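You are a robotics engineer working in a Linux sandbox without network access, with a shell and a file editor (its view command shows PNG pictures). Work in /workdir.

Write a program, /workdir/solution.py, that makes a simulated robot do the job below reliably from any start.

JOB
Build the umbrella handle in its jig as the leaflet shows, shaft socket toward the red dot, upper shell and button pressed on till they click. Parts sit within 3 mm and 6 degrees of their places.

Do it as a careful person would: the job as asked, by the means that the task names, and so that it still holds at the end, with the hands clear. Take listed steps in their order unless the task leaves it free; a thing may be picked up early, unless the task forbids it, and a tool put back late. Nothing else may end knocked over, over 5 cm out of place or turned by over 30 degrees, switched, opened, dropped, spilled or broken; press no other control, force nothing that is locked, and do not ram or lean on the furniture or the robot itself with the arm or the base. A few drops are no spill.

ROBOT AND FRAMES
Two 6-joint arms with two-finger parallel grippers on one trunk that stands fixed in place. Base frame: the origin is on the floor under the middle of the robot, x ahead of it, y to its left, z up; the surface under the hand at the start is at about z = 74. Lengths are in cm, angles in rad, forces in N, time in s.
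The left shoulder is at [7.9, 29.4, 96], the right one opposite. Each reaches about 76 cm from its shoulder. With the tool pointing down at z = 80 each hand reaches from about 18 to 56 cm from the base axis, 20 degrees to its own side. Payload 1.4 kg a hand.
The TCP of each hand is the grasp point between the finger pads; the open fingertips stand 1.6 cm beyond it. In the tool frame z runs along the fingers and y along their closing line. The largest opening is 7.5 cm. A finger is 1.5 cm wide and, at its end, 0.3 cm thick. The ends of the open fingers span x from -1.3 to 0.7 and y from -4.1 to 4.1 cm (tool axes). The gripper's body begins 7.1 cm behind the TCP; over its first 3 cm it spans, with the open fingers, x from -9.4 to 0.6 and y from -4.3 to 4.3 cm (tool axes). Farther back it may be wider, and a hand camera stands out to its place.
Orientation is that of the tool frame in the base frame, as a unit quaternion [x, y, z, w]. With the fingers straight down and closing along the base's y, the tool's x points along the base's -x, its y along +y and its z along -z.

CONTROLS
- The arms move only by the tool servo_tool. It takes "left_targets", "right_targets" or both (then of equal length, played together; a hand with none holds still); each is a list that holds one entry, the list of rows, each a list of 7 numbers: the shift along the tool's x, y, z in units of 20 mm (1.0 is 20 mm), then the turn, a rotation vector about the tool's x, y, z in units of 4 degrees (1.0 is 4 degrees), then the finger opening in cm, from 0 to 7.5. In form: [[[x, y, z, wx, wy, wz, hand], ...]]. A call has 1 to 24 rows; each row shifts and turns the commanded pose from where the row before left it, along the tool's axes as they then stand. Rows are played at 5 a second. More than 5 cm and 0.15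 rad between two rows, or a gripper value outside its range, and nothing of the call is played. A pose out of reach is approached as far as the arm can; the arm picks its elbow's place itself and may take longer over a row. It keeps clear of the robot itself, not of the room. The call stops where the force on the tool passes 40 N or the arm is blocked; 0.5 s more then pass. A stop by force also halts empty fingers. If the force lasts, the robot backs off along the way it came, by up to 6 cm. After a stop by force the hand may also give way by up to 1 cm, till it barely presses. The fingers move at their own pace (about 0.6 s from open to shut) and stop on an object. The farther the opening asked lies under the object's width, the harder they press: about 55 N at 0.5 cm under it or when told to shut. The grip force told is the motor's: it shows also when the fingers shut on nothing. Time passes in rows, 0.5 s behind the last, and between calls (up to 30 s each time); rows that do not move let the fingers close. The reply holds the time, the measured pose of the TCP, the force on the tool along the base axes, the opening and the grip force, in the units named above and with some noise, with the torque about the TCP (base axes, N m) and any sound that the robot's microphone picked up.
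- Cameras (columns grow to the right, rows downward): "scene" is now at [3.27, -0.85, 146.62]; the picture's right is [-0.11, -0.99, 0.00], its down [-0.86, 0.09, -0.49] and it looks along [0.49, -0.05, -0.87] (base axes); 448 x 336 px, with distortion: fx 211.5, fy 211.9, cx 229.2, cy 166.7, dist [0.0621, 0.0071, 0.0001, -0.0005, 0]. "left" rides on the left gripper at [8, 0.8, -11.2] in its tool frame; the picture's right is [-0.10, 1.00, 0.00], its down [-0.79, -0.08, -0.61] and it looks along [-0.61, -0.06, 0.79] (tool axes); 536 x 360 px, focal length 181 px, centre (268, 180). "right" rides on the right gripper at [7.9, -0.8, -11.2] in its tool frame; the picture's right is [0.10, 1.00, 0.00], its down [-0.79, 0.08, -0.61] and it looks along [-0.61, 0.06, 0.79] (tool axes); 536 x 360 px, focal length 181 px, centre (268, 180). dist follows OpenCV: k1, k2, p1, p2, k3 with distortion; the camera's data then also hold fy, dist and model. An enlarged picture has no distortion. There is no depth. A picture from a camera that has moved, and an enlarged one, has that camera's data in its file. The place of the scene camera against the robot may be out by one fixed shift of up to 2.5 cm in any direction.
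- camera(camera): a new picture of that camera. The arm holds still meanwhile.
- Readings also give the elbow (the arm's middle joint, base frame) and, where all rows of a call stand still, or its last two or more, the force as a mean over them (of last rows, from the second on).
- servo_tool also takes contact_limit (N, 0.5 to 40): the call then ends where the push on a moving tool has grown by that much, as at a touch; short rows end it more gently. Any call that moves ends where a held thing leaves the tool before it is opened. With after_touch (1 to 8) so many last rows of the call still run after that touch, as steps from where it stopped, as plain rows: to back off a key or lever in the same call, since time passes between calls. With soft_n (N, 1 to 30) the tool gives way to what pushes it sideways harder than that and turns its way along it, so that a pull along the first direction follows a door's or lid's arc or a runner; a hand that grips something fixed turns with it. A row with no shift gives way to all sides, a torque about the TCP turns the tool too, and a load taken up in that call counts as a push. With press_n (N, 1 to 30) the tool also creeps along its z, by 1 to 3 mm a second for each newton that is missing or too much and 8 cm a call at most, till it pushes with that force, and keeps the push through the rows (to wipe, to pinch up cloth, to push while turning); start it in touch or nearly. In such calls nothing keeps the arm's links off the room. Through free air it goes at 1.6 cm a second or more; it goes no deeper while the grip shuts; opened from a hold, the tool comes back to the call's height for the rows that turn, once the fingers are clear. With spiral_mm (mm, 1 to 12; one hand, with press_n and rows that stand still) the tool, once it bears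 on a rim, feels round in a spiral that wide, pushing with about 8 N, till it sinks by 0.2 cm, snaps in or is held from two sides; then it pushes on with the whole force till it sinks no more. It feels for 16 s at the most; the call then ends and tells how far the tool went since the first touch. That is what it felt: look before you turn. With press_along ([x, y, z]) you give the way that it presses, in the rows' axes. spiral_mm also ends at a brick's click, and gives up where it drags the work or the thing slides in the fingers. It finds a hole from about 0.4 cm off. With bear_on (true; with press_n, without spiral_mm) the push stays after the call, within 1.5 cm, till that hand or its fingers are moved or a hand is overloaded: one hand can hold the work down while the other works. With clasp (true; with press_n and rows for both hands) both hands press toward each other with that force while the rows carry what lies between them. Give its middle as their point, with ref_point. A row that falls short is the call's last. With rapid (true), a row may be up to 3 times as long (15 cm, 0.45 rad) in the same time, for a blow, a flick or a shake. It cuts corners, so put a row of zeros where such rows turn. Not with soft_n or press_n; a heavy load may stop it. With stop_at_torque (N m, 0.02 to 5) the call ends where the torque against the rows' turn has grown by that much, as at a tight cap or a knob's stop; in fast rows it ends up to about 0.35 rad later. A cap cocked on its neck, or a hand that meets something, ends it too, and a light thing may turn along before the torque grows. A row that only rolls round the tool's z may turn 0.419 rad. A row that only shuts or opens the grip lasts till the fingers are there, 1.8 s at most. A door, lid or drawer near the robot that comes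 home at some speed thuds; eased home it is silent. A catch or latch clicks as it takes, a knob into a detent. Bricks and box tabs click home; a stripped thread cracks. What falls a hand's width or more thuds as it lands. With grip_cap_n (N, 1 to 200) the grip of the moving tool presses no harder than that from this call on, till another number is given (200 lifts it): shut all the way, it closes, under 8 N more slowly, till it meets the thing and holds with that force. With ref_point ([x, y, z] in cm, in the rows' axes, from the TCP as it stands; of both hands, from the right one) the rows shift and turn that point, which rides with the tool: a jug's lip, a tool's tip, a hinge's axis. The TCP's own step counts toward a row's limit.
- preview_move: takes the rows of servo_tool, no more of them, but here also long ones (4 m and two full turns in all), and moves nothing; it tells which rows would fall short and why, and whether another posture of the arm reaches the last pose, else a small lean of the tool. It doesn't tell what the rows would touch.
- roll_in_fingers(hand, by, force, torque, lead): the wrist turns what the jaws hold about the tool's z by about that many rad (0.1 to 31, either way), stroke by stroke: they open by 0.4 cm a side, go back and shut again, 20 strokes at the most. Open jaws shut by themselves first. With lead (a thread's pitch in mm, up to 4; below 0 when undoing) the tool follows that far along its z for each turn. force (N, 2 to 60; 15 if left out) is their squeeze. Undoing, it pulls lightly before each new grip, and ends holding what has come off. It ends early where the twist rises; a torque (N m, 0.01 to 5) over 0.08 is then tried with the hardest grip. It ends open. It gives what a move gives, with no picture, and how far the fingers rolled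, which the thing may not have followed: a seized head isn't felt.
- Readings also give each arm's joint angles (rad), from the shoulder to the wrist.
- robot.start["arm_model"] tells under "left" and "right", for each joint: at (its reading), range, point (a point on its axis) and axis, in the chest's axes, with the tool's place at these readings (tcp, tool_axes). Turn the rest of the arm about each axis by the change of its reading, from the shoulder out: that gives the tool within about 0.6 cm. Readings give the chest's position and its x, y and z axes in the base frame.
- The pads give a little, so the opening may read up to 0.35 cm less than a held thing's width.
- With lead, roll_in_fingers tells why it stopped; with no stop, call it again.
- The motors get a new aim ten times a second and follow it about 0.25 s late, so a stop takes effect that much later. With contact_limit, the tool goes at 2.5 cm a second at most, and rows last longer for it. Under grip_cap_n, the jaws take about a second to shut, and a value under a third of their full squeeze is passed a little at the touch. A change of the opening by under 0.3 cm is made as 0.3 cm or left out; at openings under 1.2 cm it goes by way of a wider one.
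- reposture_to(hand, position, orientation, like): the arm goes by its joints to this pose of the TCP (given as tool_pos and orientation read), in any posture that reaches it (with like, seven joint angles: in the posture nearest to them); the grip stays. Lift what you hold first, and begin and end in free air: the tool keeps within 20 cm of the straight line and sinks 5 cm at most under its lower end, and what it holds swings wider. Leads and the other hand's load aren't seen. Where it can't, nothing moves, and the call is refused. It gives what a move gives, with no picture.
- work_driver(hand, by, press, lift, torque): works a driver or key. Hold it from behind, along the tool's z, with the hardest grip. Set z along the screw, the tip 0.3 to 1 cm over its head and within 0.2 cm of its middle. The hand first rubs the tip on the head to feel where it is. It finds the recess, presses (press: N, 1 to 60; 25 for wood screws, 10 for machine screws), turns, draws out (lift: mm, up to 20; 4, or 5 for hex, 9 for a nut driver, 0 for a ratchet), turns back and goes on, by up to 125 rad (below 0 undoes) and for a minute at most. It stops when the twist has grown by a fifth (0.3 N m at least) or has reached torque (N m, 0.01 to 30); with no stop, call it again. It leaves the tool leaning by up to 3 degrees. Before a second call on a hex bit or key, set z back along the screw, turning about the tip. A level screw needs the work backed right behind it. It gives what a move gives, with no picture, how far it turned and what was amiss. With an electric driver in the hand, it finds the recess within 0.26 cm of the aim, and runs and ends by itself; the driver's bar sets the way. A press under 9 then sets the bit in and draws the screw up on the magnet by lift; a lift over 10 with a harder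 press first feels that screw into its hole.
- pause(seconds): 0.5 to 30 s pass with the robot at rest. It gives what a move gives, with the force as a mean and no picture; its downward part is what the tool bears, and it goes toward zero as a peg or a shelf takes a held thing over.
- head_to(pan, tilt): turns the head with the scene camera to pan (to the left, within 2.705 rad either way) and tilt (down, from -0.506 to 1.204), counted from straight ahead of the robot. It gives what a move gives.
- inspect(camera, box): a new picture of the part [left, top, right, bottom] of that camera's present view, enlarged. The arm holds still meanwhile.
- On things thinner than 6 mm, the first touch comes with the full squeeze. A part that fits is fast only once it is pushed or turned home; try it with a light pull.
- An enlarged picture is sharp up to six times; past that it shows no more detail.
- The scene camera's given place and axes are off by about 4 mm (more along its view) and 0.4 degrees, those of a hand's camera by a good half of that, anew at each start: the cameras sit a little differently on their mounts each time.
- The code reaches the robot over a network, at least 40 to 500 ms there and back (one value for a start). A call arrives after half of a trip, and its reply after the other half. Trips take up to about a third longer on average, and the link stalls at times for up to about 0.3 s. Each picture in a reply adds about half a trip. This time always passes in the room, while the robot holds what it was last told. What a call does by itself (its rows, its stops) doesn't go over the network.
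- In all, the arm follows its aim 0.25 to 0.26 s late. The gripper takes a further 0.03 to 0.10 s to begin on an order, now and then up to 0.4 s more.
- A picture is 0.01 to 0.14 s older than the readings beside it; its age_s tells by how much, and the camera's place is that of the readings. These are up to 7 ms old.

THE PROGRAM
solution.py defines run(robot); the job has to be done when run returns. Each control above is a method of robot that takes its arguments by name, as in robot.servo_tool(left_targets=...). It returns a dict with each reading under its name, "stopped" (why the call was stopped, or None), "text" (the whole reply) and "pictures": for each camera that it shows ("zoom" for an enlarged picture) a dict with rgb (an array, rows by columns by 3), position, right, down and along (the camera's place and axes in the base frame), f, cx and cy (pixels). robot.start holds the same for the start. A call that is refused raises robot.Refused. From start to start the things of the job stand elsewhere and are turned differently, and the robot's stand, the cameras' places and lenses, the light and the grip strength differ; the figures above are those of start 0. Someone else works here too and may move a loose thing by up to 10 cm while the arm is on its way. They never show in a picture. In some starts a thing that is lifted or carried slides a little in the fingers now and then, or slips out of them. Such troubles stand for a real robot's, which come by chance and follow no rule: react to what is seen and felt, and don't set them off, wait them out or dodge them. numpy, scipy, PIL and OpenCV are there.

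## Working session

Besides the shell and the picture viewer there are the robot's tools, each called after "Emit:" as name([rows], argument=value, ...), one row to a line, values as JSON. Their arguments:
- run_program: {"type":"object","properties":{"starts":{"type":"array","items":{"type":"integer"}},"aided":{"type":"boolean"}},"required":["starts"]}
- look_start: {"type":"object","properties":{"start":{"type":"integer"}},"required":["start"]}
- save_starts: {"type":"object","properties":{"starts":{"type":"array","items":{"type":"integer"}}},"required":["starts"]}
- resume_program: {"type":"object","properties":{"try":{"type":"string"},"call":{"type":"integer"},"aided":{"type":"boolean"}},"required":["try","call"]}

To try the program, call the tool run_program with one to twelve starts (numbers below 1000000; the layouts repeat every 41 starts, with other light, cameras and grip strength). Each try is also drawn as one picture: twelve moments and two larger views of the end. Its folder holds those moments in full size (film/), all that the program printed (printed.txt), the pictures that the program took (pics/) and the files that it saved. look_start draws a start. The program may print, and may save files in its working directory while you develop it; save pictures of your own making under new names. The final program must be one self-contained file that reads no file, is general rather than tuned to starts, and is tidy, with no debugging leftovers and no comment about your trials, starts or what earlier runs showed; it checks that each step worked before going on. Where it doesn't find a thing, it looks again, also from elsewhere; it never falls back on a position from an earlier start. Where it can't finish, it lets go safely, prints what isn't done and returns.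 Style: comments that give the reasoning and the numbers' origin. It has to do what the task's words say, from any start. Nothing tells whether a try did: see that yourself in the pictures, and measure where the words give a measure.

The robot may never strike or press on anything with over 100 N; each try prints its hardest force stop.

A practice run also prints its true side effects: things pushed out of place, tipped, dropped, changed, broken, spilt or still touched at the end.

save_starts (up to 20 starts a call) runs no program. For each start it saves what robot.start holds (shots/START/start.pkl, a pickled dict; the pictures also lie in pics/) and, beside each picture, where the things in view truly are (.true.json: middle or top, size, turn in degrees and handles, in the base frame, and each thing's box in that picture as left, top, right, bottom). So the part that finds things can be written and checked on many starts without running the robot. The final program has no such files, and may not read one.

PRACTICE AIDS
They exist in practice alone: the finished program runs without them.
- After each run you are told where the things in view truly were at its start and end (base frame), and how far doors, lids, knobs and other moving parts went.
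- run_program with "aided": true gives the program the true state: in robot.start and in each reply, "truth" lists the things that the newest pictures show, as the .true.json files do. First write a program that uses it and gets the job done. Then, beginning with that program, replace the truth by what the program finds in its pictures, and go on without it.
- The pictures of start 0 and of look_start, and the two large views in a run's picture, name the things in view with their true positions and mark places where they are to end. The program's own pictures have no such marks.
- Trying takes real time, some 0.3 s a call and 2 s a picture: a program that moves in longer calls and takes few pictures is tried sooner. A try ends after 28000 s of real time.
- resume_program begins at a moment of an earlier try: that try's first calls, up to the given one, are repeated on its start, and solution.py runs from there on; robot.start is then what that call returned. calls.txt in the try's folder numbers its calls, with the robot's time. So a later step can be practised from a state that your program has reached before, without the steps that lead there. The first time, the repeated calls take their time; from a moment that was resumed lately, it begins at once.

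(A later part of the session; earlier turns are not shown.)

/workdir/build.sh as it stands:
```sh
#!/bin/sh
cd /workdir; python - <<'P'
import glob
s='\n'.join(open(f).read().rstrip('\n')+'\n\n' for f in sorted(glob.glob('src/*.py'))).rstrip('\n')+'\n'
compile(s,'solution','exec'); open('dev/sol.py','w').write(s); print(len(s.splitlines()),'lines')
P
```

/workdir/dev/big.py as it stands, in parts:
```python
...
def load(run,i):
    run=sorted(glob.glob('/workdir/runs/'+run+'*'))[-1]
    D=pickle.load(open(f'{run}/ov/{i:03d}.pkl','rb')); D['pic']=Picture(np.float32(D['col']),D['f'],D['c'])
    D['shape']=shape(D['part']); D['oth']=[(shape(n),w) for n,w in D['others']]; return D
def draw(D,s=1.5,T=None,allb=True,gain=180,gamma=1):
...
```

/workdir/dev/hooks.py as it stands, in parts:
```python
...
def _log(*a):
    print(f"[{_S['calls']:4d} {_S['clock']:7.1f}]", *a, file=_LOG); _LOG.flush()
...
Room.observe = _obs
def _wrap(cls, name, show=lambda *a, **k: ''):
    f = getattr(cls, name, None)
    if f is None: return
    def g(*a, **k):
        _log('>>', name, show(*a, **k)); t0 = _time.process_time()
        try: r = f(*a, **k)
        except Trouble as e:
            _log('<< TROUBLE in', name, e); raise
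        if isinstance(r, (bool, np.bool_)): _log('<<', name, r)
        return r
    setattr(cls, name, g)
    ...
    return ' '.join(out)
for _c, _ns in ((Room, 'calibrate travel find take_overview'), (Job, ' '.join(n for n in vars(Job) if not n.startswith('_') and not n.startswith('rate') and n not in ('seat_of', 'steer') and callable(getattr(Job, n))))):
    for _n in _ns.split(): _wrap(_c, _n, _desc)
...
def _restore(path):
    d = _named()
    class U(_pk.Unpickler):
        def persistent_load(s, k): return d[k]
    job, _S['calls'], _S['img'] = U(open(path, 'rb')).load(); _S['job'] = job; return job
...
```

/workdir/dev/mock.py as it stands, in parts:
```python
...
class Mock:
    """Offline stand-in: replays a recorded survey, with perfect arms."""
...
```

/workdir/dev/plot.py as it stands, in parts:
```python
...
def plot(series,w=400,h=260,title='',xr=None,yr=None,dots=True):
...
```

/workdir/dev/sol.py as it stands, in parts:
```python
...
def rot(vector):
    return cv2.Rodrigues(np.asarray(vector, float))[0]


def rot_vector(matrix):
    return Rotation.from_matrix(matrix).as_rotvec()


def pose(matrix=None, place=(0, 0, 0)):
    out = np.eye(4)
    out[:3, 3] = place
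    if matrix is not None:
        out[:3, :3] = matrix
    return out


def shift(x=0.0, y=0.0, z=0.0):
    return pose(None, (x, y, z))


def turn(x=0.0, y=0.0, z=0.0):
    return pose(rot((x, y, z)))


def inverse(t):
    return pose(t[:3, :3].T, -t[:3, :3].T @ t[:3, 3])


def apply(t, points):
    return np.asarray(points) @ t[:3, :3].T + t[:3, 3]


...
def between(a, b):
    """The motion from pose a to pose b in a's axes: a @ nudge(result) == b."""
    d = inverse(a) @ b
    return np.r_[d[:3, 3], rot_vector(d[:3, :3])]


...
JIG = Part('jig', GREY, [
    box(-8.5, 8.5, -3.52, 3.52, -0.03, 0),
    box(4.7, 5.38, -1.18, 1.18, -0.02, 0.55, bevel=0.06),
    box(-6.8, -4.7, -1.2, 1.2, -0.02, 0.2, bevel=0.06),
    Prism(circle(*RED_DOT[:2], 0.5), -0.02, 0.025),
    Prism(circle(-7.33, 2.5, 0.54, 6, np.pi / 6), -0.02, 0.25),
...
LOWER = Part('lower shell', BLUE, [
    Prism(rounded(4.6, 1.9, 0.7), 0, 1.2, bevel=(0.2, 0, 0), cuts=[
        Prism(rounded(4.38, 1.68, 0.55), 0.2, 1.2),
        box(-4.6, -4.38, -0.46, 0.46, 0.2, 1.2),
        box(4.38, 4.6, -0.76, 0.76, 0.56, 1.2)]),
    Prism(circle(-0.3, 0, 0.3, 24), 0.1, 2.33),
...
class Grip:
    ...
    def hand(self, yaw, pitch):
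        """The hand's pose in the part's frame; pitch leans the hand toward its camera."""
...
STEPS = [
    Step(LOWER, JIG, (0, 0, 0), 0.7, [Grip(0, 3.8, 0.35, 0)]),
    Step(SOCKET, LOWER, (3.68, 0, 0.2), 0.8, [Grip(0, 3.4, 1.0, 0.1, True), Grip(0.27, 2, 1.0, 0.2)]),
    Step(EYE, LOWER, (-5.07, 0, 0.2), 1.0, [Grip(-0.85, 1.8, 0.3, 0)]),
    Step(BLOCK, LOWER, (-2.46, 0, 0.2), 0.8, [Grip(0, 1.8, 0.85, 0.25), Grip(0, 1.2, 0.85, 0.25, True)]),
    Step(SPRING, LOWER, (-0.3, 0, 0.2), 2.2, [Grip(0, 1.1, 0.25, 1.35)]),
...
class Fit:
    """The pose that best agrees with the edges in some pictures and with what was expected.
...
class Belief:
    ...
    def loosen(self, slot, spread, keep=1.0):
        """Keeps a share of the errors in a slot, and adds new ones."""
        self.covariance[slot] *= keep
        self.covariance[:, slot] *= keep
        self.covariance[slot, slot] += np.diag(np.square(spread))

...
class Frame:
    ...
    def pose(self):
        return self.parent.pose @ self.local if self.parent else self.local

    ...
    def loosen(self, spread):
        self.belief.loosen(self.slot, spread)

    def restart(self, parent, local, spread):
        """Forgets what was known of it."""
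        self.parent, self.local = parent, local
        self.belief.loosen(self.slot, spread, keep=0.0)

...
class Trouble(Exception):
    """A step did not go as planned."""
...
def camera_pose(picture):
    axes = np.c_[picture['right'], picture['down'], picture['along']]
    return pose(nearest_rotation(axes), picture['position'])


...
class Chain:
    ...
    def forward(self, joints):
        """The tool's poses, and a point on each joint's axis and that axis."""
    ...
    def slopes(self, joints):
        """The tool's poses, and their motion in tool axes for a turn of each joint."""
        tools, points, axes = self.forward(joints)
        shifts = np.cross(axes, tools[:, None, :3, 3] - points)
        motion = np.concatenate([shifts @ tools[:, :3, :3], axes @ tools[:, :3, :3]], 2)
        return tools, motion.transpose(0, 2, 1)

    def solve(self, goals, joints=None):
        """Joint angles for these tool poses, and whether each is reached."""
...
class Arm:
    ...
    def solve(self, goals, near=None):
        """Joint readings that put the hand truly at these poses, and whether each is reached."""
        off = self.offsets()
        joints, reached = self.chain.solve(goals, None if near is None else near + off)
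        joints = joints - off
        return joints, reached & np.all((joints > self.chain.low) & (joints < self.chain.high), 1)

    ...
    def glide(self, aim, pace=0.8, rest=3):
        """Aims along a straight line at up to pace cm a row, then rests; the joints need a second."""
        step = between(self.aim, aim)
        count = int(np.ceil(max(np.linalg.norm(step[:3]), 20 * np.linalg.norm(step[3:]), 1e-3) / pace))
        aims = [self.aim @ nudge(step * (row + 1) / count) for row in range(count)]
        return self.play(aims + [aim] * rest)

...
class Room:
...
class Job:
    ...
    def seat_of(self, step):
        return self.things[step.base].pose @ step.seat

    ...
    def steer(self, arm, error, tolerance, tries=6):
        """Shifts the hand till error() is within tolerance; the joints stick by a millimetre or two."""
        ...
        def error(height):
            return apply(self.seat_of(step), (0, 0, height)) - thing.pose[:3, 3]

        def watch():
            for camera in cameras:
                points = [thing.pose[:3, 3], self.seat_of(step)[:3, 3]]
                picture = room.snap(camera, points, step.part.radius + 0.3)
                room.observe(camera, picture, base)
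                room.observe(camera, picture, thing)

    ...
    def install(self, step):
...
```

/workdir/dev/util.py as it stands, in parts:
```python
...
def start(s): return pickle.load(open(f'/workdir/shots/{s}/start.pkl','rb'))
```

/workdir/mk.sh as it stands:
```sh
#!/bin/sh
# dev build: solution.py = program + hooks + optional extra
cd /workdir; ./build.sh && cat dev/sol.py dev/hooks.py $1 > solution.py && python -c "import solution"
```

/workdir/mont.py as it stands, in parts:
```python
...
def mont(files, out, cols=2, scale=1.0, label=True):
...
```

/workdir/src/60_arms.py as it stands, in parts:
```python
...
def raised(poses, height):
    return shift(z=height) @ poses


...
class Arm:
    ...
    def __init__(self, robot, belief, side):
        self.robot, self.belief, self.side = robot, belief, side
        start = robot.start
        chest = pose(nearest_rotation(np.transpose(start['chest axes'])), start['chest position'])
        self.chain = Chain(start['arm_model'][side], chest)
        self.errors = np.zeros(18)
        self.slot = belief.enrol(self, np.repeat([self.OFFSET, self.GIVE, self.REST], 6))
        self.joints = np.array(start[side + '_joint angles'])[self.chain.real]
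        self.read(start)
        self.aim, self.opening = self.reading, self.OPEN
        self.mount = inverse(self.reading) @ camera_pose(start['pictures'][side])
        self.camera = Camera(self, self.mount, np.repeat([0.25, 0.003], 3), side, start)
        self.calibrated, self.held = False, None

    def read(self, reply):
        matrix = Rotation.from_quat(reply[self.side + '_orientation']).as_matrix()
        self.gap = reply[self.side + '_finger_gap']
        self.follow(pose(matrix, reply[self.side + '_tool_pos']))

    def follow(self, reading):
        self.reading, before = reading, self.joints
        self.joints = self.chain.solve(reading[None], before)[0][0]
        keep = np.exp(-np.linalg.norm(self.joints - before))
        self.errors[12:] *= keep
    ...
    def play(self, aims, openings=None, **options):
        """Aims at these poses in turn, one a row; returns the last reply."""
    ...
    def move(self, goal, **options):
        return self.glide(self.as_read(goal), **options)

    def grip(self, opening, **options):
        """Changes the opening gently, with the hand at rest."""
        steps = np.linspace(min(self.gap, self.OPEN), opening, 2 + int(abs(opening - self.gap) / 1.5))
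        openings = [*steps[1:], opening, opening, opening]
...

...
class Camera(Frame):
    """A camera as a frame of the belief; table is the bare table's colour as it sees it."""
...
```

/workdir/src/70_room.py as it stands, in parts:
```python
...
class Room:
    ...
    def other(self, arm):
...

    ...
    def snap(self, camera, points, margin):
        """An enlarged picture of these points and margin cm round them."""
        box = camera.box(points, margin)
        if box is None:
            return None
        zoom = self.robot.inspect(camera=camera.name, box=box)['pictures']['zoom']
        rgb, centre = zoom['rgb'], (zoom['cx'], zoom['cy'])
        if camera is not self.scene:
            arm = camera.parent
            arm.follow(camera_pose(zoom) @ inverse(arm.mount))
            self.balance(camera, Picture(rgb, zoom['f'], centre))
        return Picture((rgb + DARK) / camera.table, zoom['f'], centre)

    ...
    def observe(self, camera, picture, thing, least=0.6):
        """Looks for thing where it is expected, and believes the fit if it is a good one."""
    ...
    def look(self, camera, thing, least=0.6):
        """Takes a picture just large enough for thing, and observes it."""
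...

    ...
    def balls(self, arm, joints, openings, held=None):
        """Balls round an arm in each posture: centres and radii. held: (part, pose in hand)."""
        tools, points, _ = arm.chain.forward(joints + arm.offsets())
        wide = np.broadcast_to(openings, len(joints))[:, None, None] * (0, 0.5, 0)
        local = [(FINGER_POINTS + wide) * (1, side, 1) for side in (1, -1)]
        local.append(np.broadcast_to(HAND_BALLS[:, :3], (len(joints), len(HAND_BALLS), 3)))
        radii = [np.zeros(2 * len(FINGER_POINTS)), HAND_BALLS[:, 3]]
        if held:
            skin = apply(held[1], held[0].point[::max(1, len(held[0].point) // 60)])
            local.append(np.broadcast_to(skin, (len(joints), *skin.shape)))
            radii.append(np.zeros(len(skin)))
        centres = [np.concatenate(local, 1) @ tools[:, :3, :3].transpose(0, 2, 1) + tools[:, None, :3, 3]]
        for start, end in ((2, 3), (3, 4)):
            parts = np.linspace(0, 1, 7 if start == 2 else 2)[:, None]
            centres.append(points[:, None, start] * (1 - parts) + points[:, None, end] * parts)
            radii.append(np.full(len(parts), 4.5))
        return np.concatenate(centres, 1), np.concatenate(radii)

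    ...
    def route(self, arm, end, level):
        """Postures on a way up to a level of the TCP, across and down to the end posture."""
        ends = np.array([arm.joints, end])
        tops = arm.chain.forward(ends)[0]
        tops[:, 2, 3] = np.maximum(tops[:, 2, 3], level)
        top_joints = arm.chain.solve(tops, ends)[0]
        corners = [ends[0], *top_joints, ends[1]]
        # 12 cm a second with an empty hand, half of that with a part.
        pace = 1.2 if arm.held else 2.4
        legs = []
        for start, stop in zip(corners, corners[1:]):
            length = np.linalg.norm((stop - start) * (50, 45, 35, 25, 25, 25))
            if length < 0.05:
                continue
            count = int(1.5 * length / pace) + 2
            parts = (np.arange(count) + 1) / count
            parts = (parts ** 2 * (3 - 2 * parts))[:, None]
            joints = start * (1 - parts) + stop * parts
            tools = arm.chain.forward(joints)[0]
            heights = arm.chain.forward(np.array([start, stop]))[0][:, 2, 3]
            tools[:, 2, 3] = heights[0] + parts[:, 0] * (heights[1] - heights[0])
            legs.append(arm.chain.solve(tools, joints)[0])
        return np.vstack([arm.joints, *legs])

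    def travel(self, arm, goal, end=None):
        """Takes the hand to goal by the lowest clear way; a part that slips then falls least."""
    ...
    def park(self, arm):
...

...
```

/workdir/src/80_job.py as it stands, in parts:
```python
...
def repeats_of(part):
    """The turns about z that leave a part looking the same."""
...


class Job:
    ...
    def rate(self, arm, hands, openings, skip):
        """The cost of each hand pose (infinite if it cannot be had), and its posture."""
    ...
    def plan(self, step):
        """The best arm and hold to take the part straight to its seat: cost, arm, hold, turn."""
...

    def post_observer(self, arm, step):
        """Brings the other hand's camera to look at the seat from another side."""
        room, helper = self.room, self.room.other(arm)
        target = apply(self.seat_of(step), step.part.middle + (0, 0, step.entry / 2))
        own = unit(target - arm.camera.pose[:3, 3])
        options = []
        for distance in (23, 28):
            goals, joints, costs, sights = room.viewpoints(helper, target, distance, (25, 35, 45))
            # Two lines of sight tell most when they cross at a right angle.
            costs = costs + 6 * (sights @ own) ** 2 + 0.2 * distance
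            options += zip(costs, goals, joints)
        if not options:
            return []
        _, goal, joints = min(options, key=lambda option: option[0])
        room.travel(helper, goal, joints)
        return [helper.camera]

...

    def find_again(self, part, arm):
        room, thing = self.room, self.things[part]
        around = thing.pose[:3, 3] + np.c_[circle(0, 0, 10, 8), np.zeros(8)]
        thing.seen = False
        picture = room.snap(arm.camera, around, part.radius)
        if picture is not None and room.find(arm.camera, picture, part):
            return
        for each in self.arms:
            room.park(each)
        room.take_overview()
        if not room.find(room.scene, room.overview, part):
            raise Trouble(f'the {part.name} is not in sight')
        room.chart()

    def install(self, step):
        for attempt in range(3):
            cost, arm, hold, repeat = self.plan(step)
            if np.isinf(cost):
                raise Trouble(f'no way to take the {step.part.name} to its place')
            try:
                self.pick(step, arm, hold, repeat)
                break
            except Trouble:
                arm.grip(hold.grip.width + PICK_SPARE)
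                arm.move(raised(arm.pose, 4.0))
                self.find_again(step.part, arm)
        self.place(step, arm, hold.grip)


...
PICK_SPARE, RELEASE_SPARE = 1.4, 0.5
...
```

View /workdir/tmp/a.png

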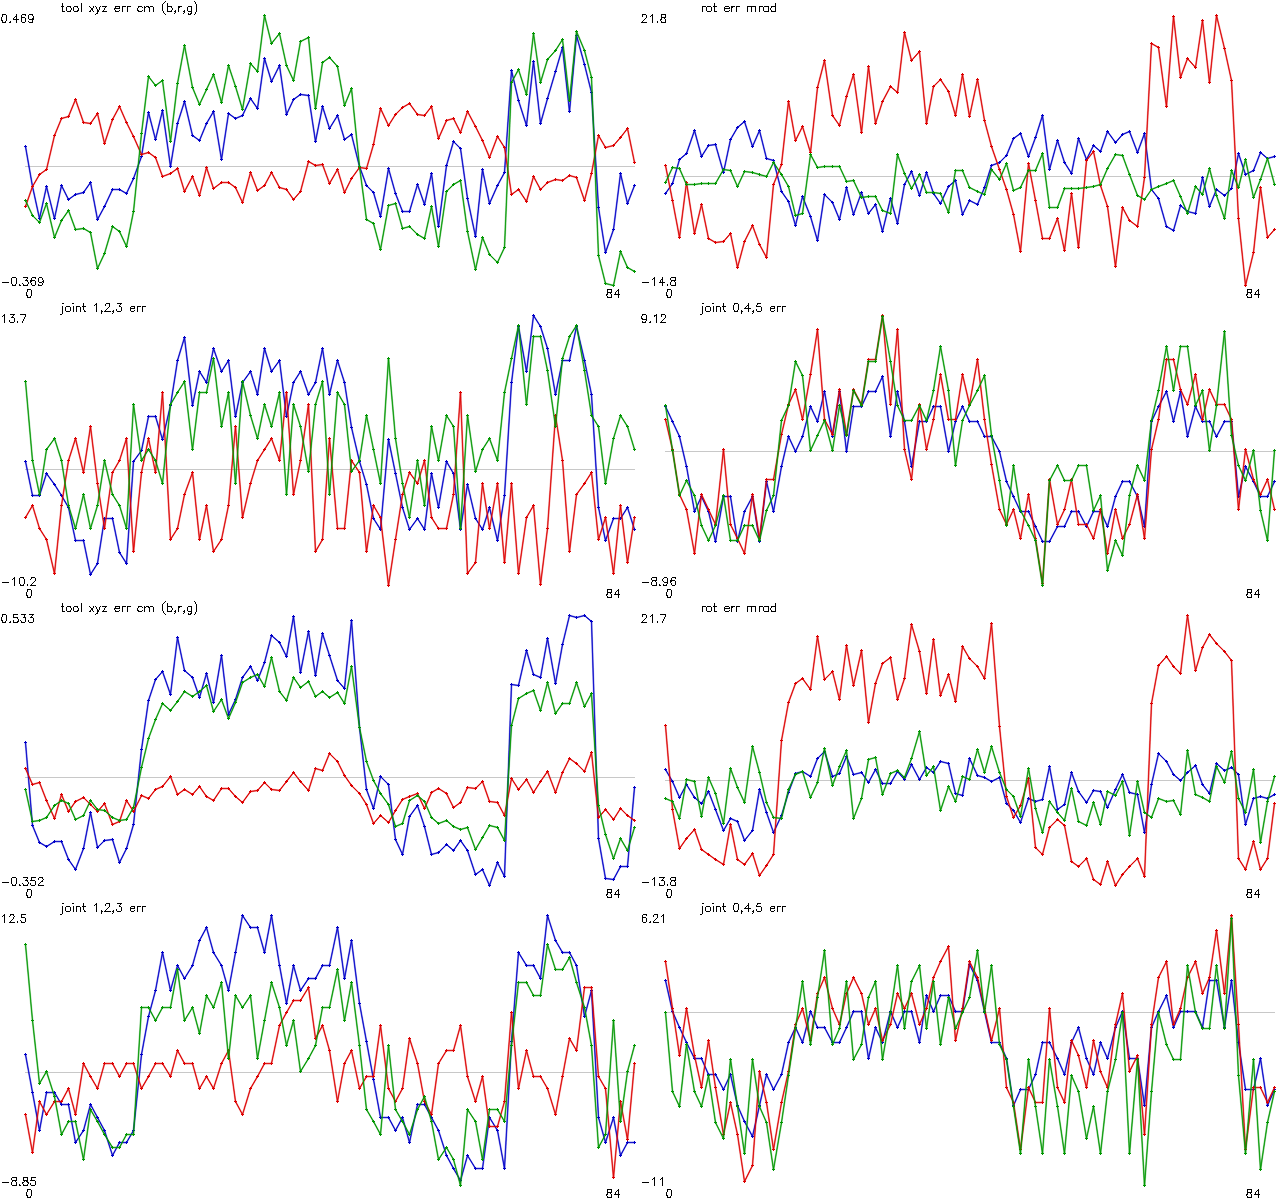

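```bash
cd /workdir/dev; cat > j3.py <<'E'
from t import *; from mock import Mock
D=pickle.load(open('../runs/010_start6/log.pkl','rb')); room=Room(Mock(D)); ch=room.arms[0].chain
seat=shift(44.6,6.5,75)@turn(z=-np.pi/2); H=seat@STEPS[0].grips[0].hand(0,np.radians(5))
q=ch.solve(H[None])[0][0]; print(q, ch.forward(q[None])[1][0])
for d,r in (((0.29,-0.12,0.6),(0,0)),((0.57,-0.41,0.42),(0.5,-0.4)),((0.97,-0.55,0.32),(1.3,-0.7)),((1.25,-0.65,0.75),(1.9,-1.0)),((1.82,-0.57,0.95),(2.8,-1.4))):
    w=seat[:3,:3]@np.radians([*r,0]); B=pose(rot(w)@H[:3,:3],H[:3,3]+d)
    print(d,((ch.solve(B[None],q)[0][0]-q)*1e3).round(0))
J=ch.slopes(q[None])[1][0]; Jw=np.r_[H[:3,:3]@J[:3],H[:3,:3]@J[3:]]
print(Jw.round(2)); print('radial -1',np.linalg.solve(Jw,[-.85,.52,0,0,0,0]),'down',np.linalg.solve(Jw,[0,0,-1,0,0,0]))
E
python j3.py
```

```text
[ 0.598  0.939  1.291  0.862  1.499 -0.971] [[  6.01   29.99   91.92 ]
 [  7.664  28.866  96.01 ]
 [ 25.263  16.866 111.602]
 [ 44.298   3.883 101.333]
 [ 47.858   1.464  94.141]
 [ 44.599   3.371  90.426]]
(0.29, -0.12, 0.6) [ -1.   2. -30.  28.  -0.  -1.]
(0.57, -0.41, 0.42) [  0.  10. -38.  17.  -1.   0.]
(0.97, -0.55, 0.32) [ -1.  14. -41.   2.   3.  -1.]
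(1.25, -0.65, 0.75) [ -2.   7. -46.   2.   4.  -2.]
(1.82, -0.57, 0.95) [ -9.   4. -50.  -8.   6. -10.]
[[-23.38 -15.71 -28.59 -20.11   9.39  -4.4 ]
 [-38.59  10.71  19.49  13.71  13.99  -0.  ]
 [ -0.   -43.05 -21.75   1.29   2.42   0.  ]
 [ -0.     0.56   0.56   0.56   0.83  -0.  ]
 [  0.     0.83   0.83   0.83  -0.56   0.09]
 [ -1.    -0.    -0.    -0.     0.05   1.  ]]
radial -1 [ 0.001 -0.04   0.076 -0.037  0.     0.001] down [-0.     0.018  0.009 -0.027 -0.    -0.   ]
```

```bash
cd /workdir; cat > dev/x1.py <<'E'
def _custom(robot):
    job=_restore('/workdir/runs/012_start6/ck_0_59.pkl')
    Job.post_observer=lambda *a: []
    out=[]
    def insert(self,step,arm,grip,error,watch):
        S=self.seat_of(step)[:3,:3]
        def go(d,tag):
            rep=arm.glide(shift(*d)@arm.aim,rest=2)
            T=inverse(self.seat_of(step))@arm.held.pose
            out.append(dict(tag=tag,aim=arm.aim,read=arm.reading,rel=T,S=S,dq=arm.joints-arm.chain.solve(arm.aim[None],arm.joints)[0][0],F=rep['left_ft_force'],T=rep['left_torque']))
            _pk.dump(out,open('o.pkl','wb'))
        def sweep(tag):
            for ax in (1,0):
                for s in [1]*8+[-1]*16+[1]*8: go(S[:,ax]*0.1*s,f'{tag}{ax}')
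        self.steer(arm,lambda:error(1.6),(0.04,0.04,0.12),5); sweep('air'); watch()
        self.steer(arm,lambda:error(0.9),(0.04,0.04,0.12),8)
        for i in range(8):
            if error(0.25)[2]>-0.05: break
            go((0,0,-0.15),'down')
        watch(); sweep('in'); watch()
        raise Trouble('done')
    Job.insert=insert
    job.install(STEPS[0])
E
./mk.sh dev/x1.py
```

```text
1639 lines
```

Emit:
resume_program(try="012_start6", call=59)

```text
start 6: the program ran to its end; ended at 387 s after 167 calls; force stops 0; side effects: uh low is still touched; picture: runs/016_start6/film.png
truly, at the start (base frame, cm): blue lower shell middle [48.2, 19.2, 75.2], turned -168.0 degrees; cream shaft socket middle [29.7, 23.6, 75.0], turned 55.0 degrees; white catch middle [21.6, -11.8, 74.5], turned 51.0 degrees; yellow lock block middle [34.0, 13.2, 74.8], turned -83.0 degrees; black strap eye middle [42.5, -8.7, 74.5], turned -35.0 degrees; blue upper shell middle [34.7, 4.6, 75.0], turned -76.0 degrees; red button middle [29.4, -5.2, 74.6], turned -159.0 degrees; blue parts box middle [28.0, -31.0, 76.0], turned -86.0 degrees; yellow parts box middle [38.0, -31.0, 76.0], turned -93.0 degrees; green parts box middle [48.0, -31.0, 76.0], turned -88.0 degrees; leaflet middle [65.6, 0.2, 87.3], turned -90.0 degrees
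truly, at the end (base frame, cm): blue lower shell middle [43.9, 6.5, 76.2], turned -90.0 degrees; cream shaft socket middle [29.7, 23.6, 75.0], turned 55.0 degrees; white catch middle [21.6, -11.8, 74.5], turned 51.0 degrees; yellow lock block middle [34.0, 13.2, 74.8], turned -83.0 degrees; black strap eye middle [42.5, -8.7, 74.5], turned -35.0 degrees; blue upper shell middle [34.7, 4.6, 75.0], turned -76.0 degrees; red button middle [29.4, -5.2, 74.6], turned -159.0 degrees; leaflet middle [65.6, 0.2, 87.3], turned -90.0 degrees; small brown carton left bottom flap middle [29.0, -51.5, 74.9], turned to 0.0 degrees (shut 90.0, open 0.0); small brown carton front bottom flap middle [28.6, -55.0, 74.2], turned to 0.0 degrees (shut 90.0, open 0.0); small brown carton back bottom flap middle [28.6, -72.0, 75.2], turned to 0.0 degrees (shut 90.0, open 0.0); small brown carton left wall middle [38.0, -51.5, 74.9], turned to 2.0 degrees (shut 90.0, open 0.0); blue parts box middle [28.0, -31.0, 76.0], turned -86.0 degrees; small brown carton middle [38.0, -55.0, 74.2], turned -90.0 degrees; green parts box middle [48.0, -31.0, 76.0], turned -88.0 degrees; yellow parts box middle [38.0, -31.0, 76.0], turned -93.0 degrees
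truly, parts that move: small brown carton left bottom flap turns from 90 (shut) to 0 (open) degrees: 0 at the start, 0 to 0 on the way, 0 at the end; small brown carton front bottom flap turns from 90 (shut) to 0 (open) degrees: 0 at the start, 0 to 0 on the way, 0 at the end; small brown carton back bottom flap turns from 90 (shut) to 0 (open) degrees: 0 at the start, 0 to 0 on the way, 0 at the end; small brown carton left wall turns from 90 (shut) to 0 (open) degrees: 2 at the start, 2 to 2 on the way, 2 at the end; small brown carton back wall turns from 90 (shut) to 0 (open) degrees: 178 at the start, 178 to 178 on the way, 178 at the end; small brown carton left top flap turns from 90 (shut) to 0 (open) degrees: 0 at the start, 0 to 0 on the way, 0 at the end
EXC Trouble('done')
calls 226 clock 386 real 261 cpu 7
```

```bash
cd /workdir/dev; cat > j4.py <<'E'
from t import *; from plot import plot
out=pickle.load(open(glob.glob('../runs/016*/o.pkl')[0],'rb')); ims=[]
for tag in ('air1','air0','in1','in0'):
    o=[x for x in out if x['tag']==tag]; ax=int(tag[-1]); u=np.array([(x['aim'][:3,3]-o[0]['aim'][:3,3])@x['S'][:,ax] for x in o])+0.1
    rel=np.array([x['rel'][:3,3] for x in o]); dq=np.array([x['dq'] for x in o])*1e3; F=np.array([x['F']@x['S'] for x in o])
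    ims+=[plot([(u,rel[:,i]-(i==2)*rel[0,2]) for i in range(3)],440,280,f'{tag} rel xyz (b,r,g) z0={rel[0,2]:.2f}'),plot([(u,dq[:,i]) for i in range(5)],440,280,'dq b,r,g,o,p'),plot([(u,F[:,i]) for i in range(3)],440,280,'F')]
mont(ims,'/workdir/tmp/a.png',3)
E
rm ../tmp/a.png; python j4.py
```

```text
(no output)
```

View /workdir/tmp/a.png

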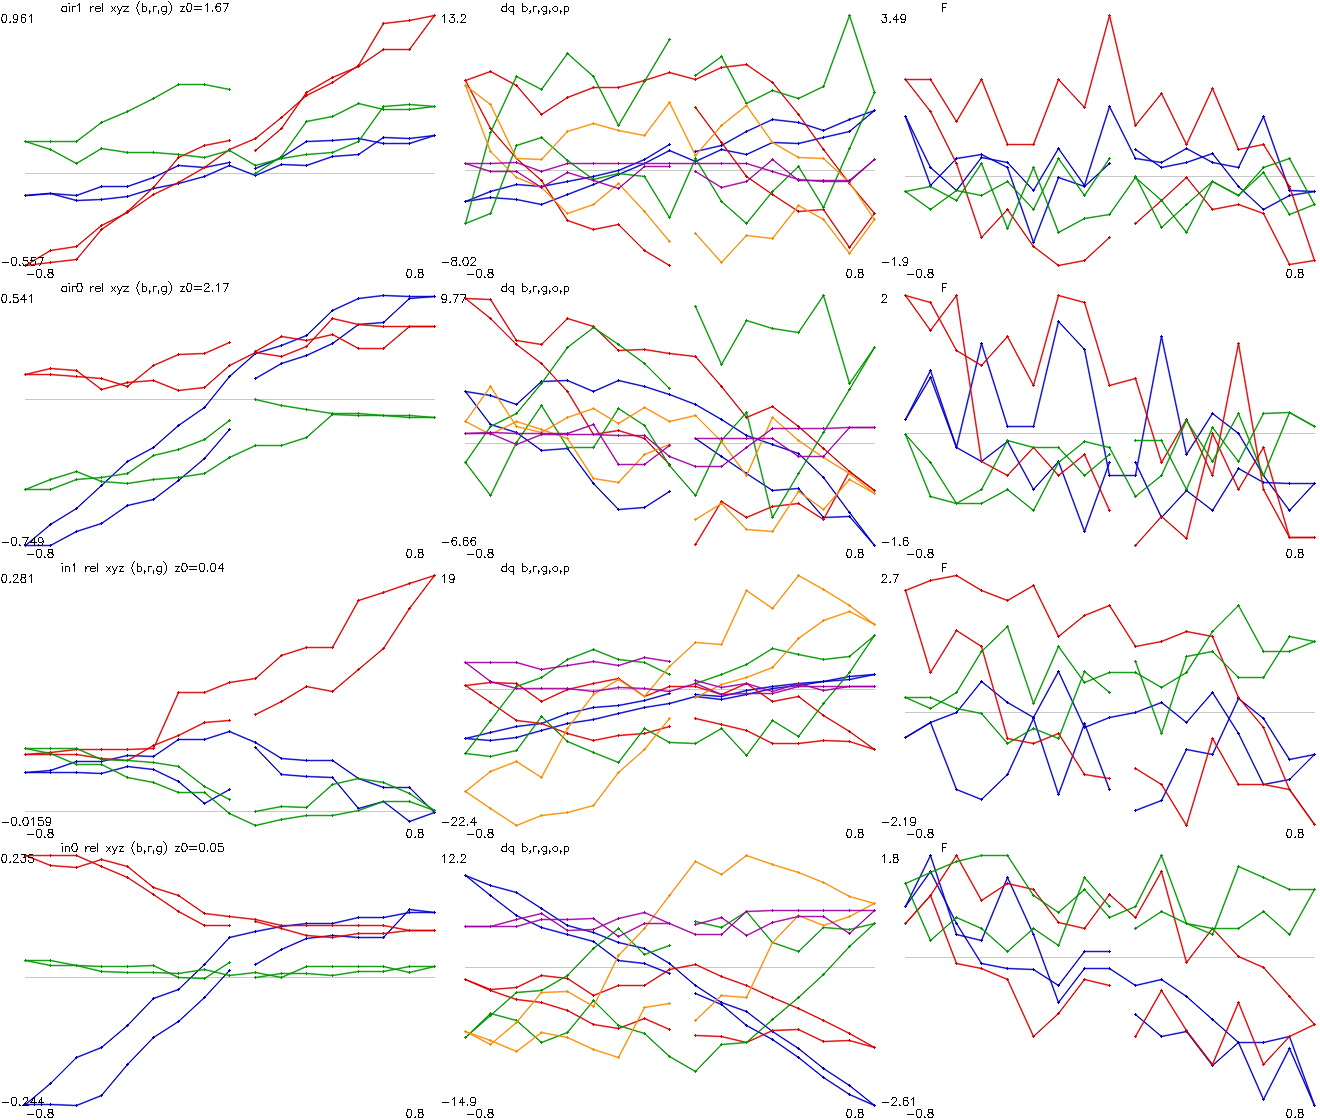

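```bash
cd /workdir/dev; grep -E "^\[.*#" ../runs/016_start6/log.txt | tail -8 | cut -c1-170; cat > b1.py <<'E'
from big import *
def rel(run,i):
    A,B=load(run,i),load(run,i+1)
    T=inverse(A['fit'])@B['fit']; print(run,i,'ekf fits rel',T[:3,3],np.degrees(rot_vector(T[:3,:3])).round(1),'cam in jig',inverse(A['fit'])[:3,3], 'sd',np.sqrt(np.diag(A['cov'])))
    cov=np.diag([.3,.3,.3,.02,.02,.02])**2
    f=[Fit([(D['pic'],D['shape'],np.eye(4),D['oth'])],D['fit'],D['fit'],cov,(6,4,3,2,2)) for D in (A,B)]
    T=inverse(f[0].pose)@f[1].pose; print('    free',T[:3,3],np.degrees(rot_vector(T[:3,:3])).round(1),f[0].support,f[1].support,between(A['fit'],f[0].pose),between(B['fit'],f[1].pose))
for r,i in (('015',14),('015',16),('015',18),('015',20),('012',23),('012',47),('012',25),('012',49)): rel(r,i)
mont([draw(load('015',18),1.6),draw(load('015',20),1.6)],'/workdir/tmp/a.png',2)
E
rm ../tmp/a.png; python b1.py
```

```text
[  84   215.9] #018 left  jig          ok  sup 0.96 col 0.72 share 0.30 chi   3.0 d 16 off [-0.077  0.038  0.005] [-0.   0.1  0.1] 
[  84   215.9] #019 left  lower shell  ok  sup 0.86 col 0.76 share 0.93 chi   0.1 d 15 off [0.003 0.    0.003] [-0. -0. -0.] 
[ 152   297.7] #020 left  jig          ok  sup 0.77 col 0.56 share 0.33 chi   0.3 d 16 off [ 0.046 -0.037  0.01 ] [-0.  -0.1 -0.1] 
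[ 152   297.7] #021 left  lower shell  ok  sup 0.83 col 0.78 share 0.93 chi   0.0 d 15 off [ 0.001 -0.     0.001] [-0. -0. -0.] 
[ 161   308.6] #022 left  jig          ok  sup 0.92 col 0.73 share 0.29 chi   0.5 d 15 off [-0.053 -0.001 -0.033] [-0.   0.1  0. ] 
[ 161   308.6] #023 left  lower shell  ok  sup 0.86 col 0.78 share 0.90 chi   0.0 d 15 off [0.    0.    0.001] [ 0. -0. -0.] 
[ 226   386.4] #024 left  jig          ok  sup 0.92 col 0.73 share 0.29 chi   0.4 d 15 off [-0.039 -0.     0.003] [ 0.   0.1 -0. ] 
[ 226   386.4] #025 left  lower shell  ok  sup 0.84 col 0.79 share 0.90 chi   0.0 d 15 off [0.001 0.    0.001] [-0. -0. -0.] 
015 14 ekf fits rel [ 0.033 -0.129  2.445] [-0.2 -0.1  0. ] cam in jig [ 6.835 -0.614 15.762] sd [0.017 0.016 0.045 0.004 0.005 0.003]
    free [ 0.076 -0.161  2.507] [0.2 1.1 0.2] 0.9778888112515809 0.8345369353694518 [ 0.025  0.01  -0.048 -0.008 -0.024 -0.002] [ 0.008 -0.001  0.016 -0.001 -0.002  0.   ]
015 16 ekf fits rel [ 0.013 -0.076  1.355] [ 0.2 -0.1  0.1] cam in jig [ 6.825 -0.657 14.655] sd [0.064 0.072 0.069 0.004 0.004 0.003]
    free [ 0.023 -0.083  1.37 ] [ 0.5 -0.2  0.2] 0.9178208522679154 0.8479491243142082 [-0.003  0.004 -0.    -0.003  0.002 -0.001] [ 0.01   0.001  0.015  0.001 -0.     0.   ]
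015 18 ekf fits rel [ 0.002 -0.142  0.837] [ 0.2 -0.1  0.1] cam in jig [ 6.804 -0.715 14.138] sd [0.052 0.058 0.056 0.004 0.003 0.002]
    free [ 0.011 -0.156  0.846] [ 0.5 -0.2  0.2] 0.9528722058727134 0.8669437139192174 [-0.     0.007  0.002 -0.006  0.001 -0.001] [ 0.01  -0.001  0.013 -0.001 -0.001  0.   ]
015 20 ekf fits rel [-0.002 -0.074  0.064] [ 0.  -0.1 -0.2] cam in jig [ 6.558 -1.26  15.842] sd [0.111 0.126 0.115 0.005 0.003 0.003]
    free [ 0.033 -0.094  0.145] [-0.3 -0.1  0. ] 0.9635157545605306 0.8810548872344256 [-0.     0.009 -0.025 -0.001 -0.005 -0.003] [ 0.033 -0.01   0.056 -0.006 -0.004  0.   ]
012 23 ekf fits rel [ 0.164 -0.058  0.97 ] [ 1.6 -1.1 -0.2] cam in jig [ 6.77  -0.933 14.274] sd [0.091 0.103 0.096 0.005 0.004 0.003]
    free [ 0.22  -0.058  0.765] [ 2.2 -1.2  0. ] 0.9725409417938332 0.8441952636206597 [-0.038  0.006  0.032 -0.009  0.004 -0.   ] [ 0.018  0.007 -0.174 -0.     0.002  0.004]
012 47 ekf fits rel [-0.055 -0.035  0.443] [ 3.  -1.7  0. ] cam in jig [ 6.389 -1.276 13.786] sd [0.051 0.058 0.055 0.003 0.002 0.002]
    free [-0.039 -0.029  0.233] [ 3.8 -1.8  0.2] 0.8983337085874331 0.8248277569653357 [ 0.002  0.012  0.033 -0.012  0.004 -0.002] [ 0.014  0.011 -0.178  0.001  0.002  0.002]
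012 25 ekf fits rel [ 0.191 -0.099  0.97 ] [ 1.8 -1.1 -0.2] cam in jig [  0.323 -24.735  13.475] sd [0.018 0.047 0.027 0.004 0.003 0.003]
    free [ 0.216 -0.056  0.87 ] [ 1.7 -1.3  0.6] 0.659782699174239 0.7531429682581229 [-0.014 -0.114  0.135 -0.001  0.007 -0.01 ] [ 0.017 -0.072  0.036 -0.001  0.002  0.004]
012 49 ekf fits rel [-0.041 -0.047  0.426] [ 3.1 -1.6  0.1] cam in jig [  0.349 -24.726  13.451] sd [0.017 0.029 0.023 0.004 0.003 0.003]
    free [-0.013 -0.002  0.429] [ 3.7 -1.4  0. ] 0.7605184885776705 0.7950236417205729 [-0.022 -0.059  0.001 -0.012 -0.002  0.   ] [ 0.004 -0.008  0.004 -0.002  0.002 -0.   ]
```

View /workdir/tmp/a.png

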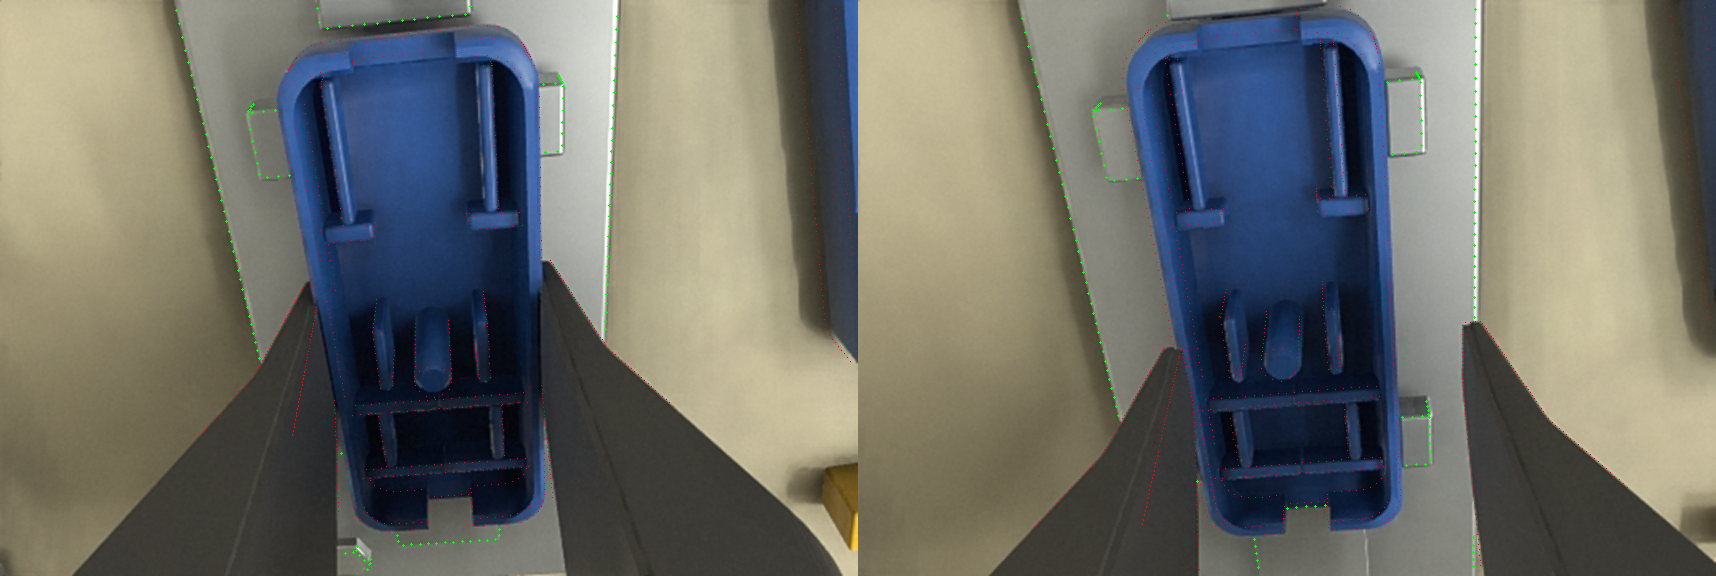

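```bash
cd /workdir/dev; cat > b2.py <<'E'
from t import *
def rd(r,s): return pose(Rotation.from_quat(r[s+'_orientation']).as_matrix(),r[s+'_tool_pos'])
for f in sorted(glob.glob('../runs/010_*/log.pkl'))[:5]:
    D=pickle.load(open(f,'rb')); st=D['start']
    for s in ('left','right'):
        M=inverse(rd(st,s))@camera_pose(st['pictures'][s]); print(f[8:20],s,M[:3,3],rot_vector(M[:3,:3]),st['pictures'][s]['position'],st['pictures'][s]['right'])
print([ (l['tag'],list(l.keys())) for l in D['log'][:3]])
E
python b2.py; grep -n "_pk.dump\|def snap" hooks.py ../src/70*
```

```text
010_start14/ left [  8.038   0.698 -11.178] [-0.495 -0.546  1.601] [ 22.56  14.05 107.01] [ 0.1    0.995 -0.008]
010_start14/ right [  7.979  -0.686 -11.052] [-0.532 -0.483  1.416] [ 21.47 -16.48 111.47] [-0.099  0.995  0.008]
010_start17/ left [  8.045   0.883 -11.143] [-0.498 -0.548  1.603] [ 24.58  23.12 107.  ] [ 0.099  0.995 -0.005]
010_start17/ right [  7.859  -0.728 -11.062] [-0.533 -0.484  1.416] [ 18.86  -6.42 106.88] [-0.101  0.995 -0.001]
010_start21/ left [  7.948   0.855 -11.199] [-0.496 -0.546  1.602] [ 24.42  23.42 112.11] [ 0.098  0.995 -0.003]
010_start21/ right [  7.896  -0.797 -11.098] [-0.532 -0.484  1.414] [ 21.8  -41.23 106.88] [-0.096  0.995 -0.011]
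010_start32/ left [  7.988   0.911 -11.184] [-0.497 -0.548  1.602] [ 27.53  18.19 107.09] [ 0.098  0.995 -0.007]
010_start32/ right [  7.871  -0.762 -11.061] [-0.534 -0.485  1.417] [ 22.82 -13.83 106.95] [-0.099  0.995  0.006]
010_start37/ left [  7.887   0.694 -11.172] [-0.499 -0.548  1.601] [ 25.97  20.94 107.06] [0.099 0.995 0.002]
010_start37/ right [  8.019  -0.771 -11.089] [-0.536 -0.486  1.415] [ 20.66 -42.85 106.78] [-0.097  0.995 -0.009]
[('fingers', ['tag', 'cam', 'pic', 'r', 'truth']), ('fingers', ['tag', 'cam', 'pic', 'r', 'truth']), ('fingers', ['tag', 'cam', 'pic', 'r', 'truth'])]
hooks.py:59:    _pk.dump(dict(col=np.float16(picture.colours), f=picture.f, c=picture.centre, part=names[id(thing.part)], exp=exp, cov=cov, fit=fit.pose, cam=camera.pose, camname=camera.name, good=good,
../src/70_room.py:68:    def snap(self, camera, points, margin):
```

```bash
cd /workdir/dev; cat > b2.py <<'E'
from t import *
def rd(r,s): return pose(Rotation.from_quat(r[s+'_orientation']).as_matrix(),r[s+'_tool_pos'])
for f in sorted(glob.glob('../runs/010_*/log.pkl'))[:4]+glob.glob('../runs/010_start6/log.pkl'):
    D=pickle.load(open(f,'rb')); st=D['start']
    for s in ('left','right'):
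        M=inverse(rd(st,s))@camera_pose(st['pictures'][s]); o=[M[:3,3]]
        for l in D['log']:
            if l['tag']=='fingers' and l['cam']==s: o.append((inverse(rd(l['r'],s))@camera_pose(l['pic']))[:3,3])
        print(f[12:20],s[0],*[x.round(2) for x in o])
E
python b2.py
```

```text
start14/ l [  8.04   0.7  -11.18] [  8.05   0.7  -11.18] [  8.04   0.7  -11.18]
start14/ r [  7.98  -0.69 -11.05] [  7.98  -0.7  -11.05] [  7.97  -0.69 -11.05]
start17/ l [  8.04   0.88 -11.14] [  8.05   0.88 -11.14] [  8.06   0.86 -11.14]
start17/ r [  7.86  -0.73 -11.06] [  7.87  -0.73 -11.06] [  7.87  -0.73 -11.06]
start21/ l [  7.95   0.86 -11.2 ] [  7.95   0.85 -11.2 ] [  7.96   0.84 -11.2 ]
start21/ r [  7.9  -0.8 -11.1] [  7.9   -0.79 -11.1 ] [  7.89  -0.77 -11.1 ]
start32/ l [  7.99   0.91 -11.18] [  7.99   0.93 -11.18] [  7.99   0.91 -11.19]
start32/ r [  7.87  -0.76 -11.06] [  7.87  -0.77 -11.06] [  7.88  -0.76 -11.06]
start6/l l [  8.04   0.73 -11.18] [  8.05   0.72 -11.18] [  8.04   0.73 -11.18]
start6/l r [  7.97  -0.74 -11.06] [  7.98  -0.75 -11.06] [  7.98  -0.74 -11.06]
```

```bash
cd /workdir; git init -q . 2>/dev/null; printf 'runs\nshots\ntmp\npics\n*.pkl\n__pycache__\n' > .gitignore; git add -A >/dev/null; git commit -qm wip; python - <<'E'
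p='src/70_room.py'; s=open(p).read()
s=s.replace('''            arm = camera.parent
            arm.follow(camera_pose(zoom) @ inverse(arm.mount))
''','')
s=s.replace("(50, 45, 35, 25, 25, 25)","(50, 45, 30, 20, 20, 14)").replace('''        # 12 cm a second with an empty hand, half of that with a part.
        pace = 1.2 if arm.held else 2.4''','''        # 16 cm a second with an empty hand, half of that with a part.
        pace = 1.6 if arm.held else 3.2''')
s=s.replace("for start, end in ((2, 3), (3, 4)):\n            parts = np.linspace(0, 1, 7 if start == 2 else 2)[:, None]","for start, end, count in ((1, 2, 6), (2, 3, 7), (3, 4, 2)):\n            parts = np.linspace(0, 1, count)[:, None]")
open(p,'w').write(s)
p='src/60_arms.py'; s=open(p).read()
s=s.replace('''        self.mount = inverse(self.reading) @ camera_pose(start['pictures'][side])
        self.camera = Camera(self, self.mount, np.repeat([0.25, 0.003], 3), side, start)
''','''        mount = inverse(self.reading) @ camera_pose(start['pictures'][side])
        self.camera = Camera(self, mount, np.repeat([0.25, 0.003], 3), side, start)
''')
s=s.replace('''        self.follow(pose(matrix, reply[self.side + '_tool_pos']))

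    def follow(self, reading):
        self.reading, before = reading, self.joints
        self.joints = self.chain.solve(reading[None], before)[0][0]
''','''        self.reading, before = pose(matrix, reply[self.side + '_tool_pos']), self.joints
        self.joints = self.chain.solve(self.reading[None], before)[0][0]
''')
open(p,'w').write(s)
p='src/80_job.py'; s=open(p).read()
a=s.index('    def post_observer'); b=s.index('    def find_again')
s=s[:a]+'''    def watch(self, arm, step):
        """Measures the step's part against its base, both in one picture."""
        room, thing, base = self.room, self.things[step.part], self.things[step.base]
        points = np.vstack([apply(each.pose, each.part.corners) for each in (thing, self.things[LOWER])])
        picture = room.snap(arm.camera, points, 0.4)
        return room.observe(arm.camera, picture, base) & room.observe(arm.camera, picture, thing)

    def place(self, step, arm, grip):
        room, thing, base = self.room, self.things[step.part], self.things[step.base]
        hands = raised(self.seat_of(step) @ repeats_of(step.part) @ inverse(thing.local), grip.lift)
        costs = self.rate(arm, hands, grip.width + RELEASE_SPARE, [thing])[0]
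        repeat = repeats_of(step.part)[costs.argmin()]

        def goal(height):
            return raised(self.seat_of(step) @ repeat @ inverse(thing.local), height)

        def error(height):
            return apply(self.seat_of(step), (0, 0, height)) - thing.pose[:3, 3]

        room.travel(arm, goal(step.entry + 2.0))
        thing.loosen((0.05, 0.05, 0.05, 0.02, 0.02, 0.02))
        room.look(arm.camera, self.things[JIG])
        room.look(arm.camera, thing)
        self.watch(arm, step)
        arm.move(goal(step.entry + 0.3), pace=0.4)
        self.watch(arm, step)
        self.insert(step, arm, grip, error)
        self.watch(arm, step)
        if step.clicks:
            self.press(arm)
        arm.aim = arm.reading
        arm.grip(grip.width + RELEASE_SPARE)
        arm.held = None
        thing.restart(base, step.seat @ repeat, (0.08, 0.08, 0.15, 0.04, 0.04, 0.04))
        arm.move(raised(arm.pose, 3.5), pace=0.5)
        room.look(arm.camera, self.things[JIG])
        self.watch(arm, step)

    def press(self, arm):
        down = -arm.pose[2, :3]
        for force in (8, 16, 24, 30):
            reply = arm.play([arm.aim] * 10, press_n=force, press_along=[float(v) for v in down])
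            if 'click' in reply['text']:
                return True

    def insert(self, step, arm, grip, error):
        """Lowers the part in short steps, and wiggles it where it bears on a rim."""
        free_lag = (arm.reading - arm.aim)[2, 3]
        radii = [0.3, 0.5, 0.7]
        for _ in range(40):
            miss = error(grip.lift)
            if miss[2] > -0.08:
                return
            lag = (arm.reading - arm.aim)[:3, 3]
            if lag[2] > free_lag + 0.55:
                if not radii:
                    break
                angles = np.arange(20) * 0.9
                sizes = radii.pop(0) * np.sin(np.linspace(0.3, np.pi, 20))
                arm.play([shift(size * np.cos(a), size * np.sin(a)) @ arm.aim for a, size in zip(angles, sizes)]
                         + [arm.aim] * 3)
                self.watch(arm, step)
                continue
            aside = 0.7 * miss[:2]
            # Against a wall the aim would run away, and the part would bind.
            aside[(np.abs(lag[:2]) > 0.5) & (aside * lag[:2] < 0)] = 0
            above = -error(step.entry)[2]
            waiting = -0.05 < above < 0.35 and np.linalg.norm(miss[:2]) > 0.06
            down = 0.0 if waiting else min(0.2 if above > -0.2 else 0.3, 0.05 - miss[2])
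            arm.glide(shift(*aside, -down) @ arm.aim, rest=2)
        raise Trouble(f'the {step.part.name} does not go in')

'''+s[b:]
s=s.replace('''            cost, arm, hold, repeat = self.plan(step)
''','''            cost, arm, hold, repeat = self.plan(step)
            self.room.park(self.room.other(arm))
''')
open(p,'w').write(s)
p='dev/hooks.py'; s=open(p).read()
s=s.replace("def _wrap(cls,","""_watch = Job.watch
def _wt(self, arm, step):
    r = _watch(self, arm, step); T = inverse(self.seat_of(step)) @ self.things[step.part].pose
    _log('   watch', r, 'rel', T[:3, 3], np.degrees(rot_vector(T[:3, :3])).round(1)); return r
Job.watch = _wt
def _wrap(cls,""").replace("('seat_of', 'steer')","('seat_of', 'steer', 'watch')")
open(p,'w').write(s)
E
./mk.sh
```

```text
1639 lines
bash: git: command not found
bash: git: command not found
```

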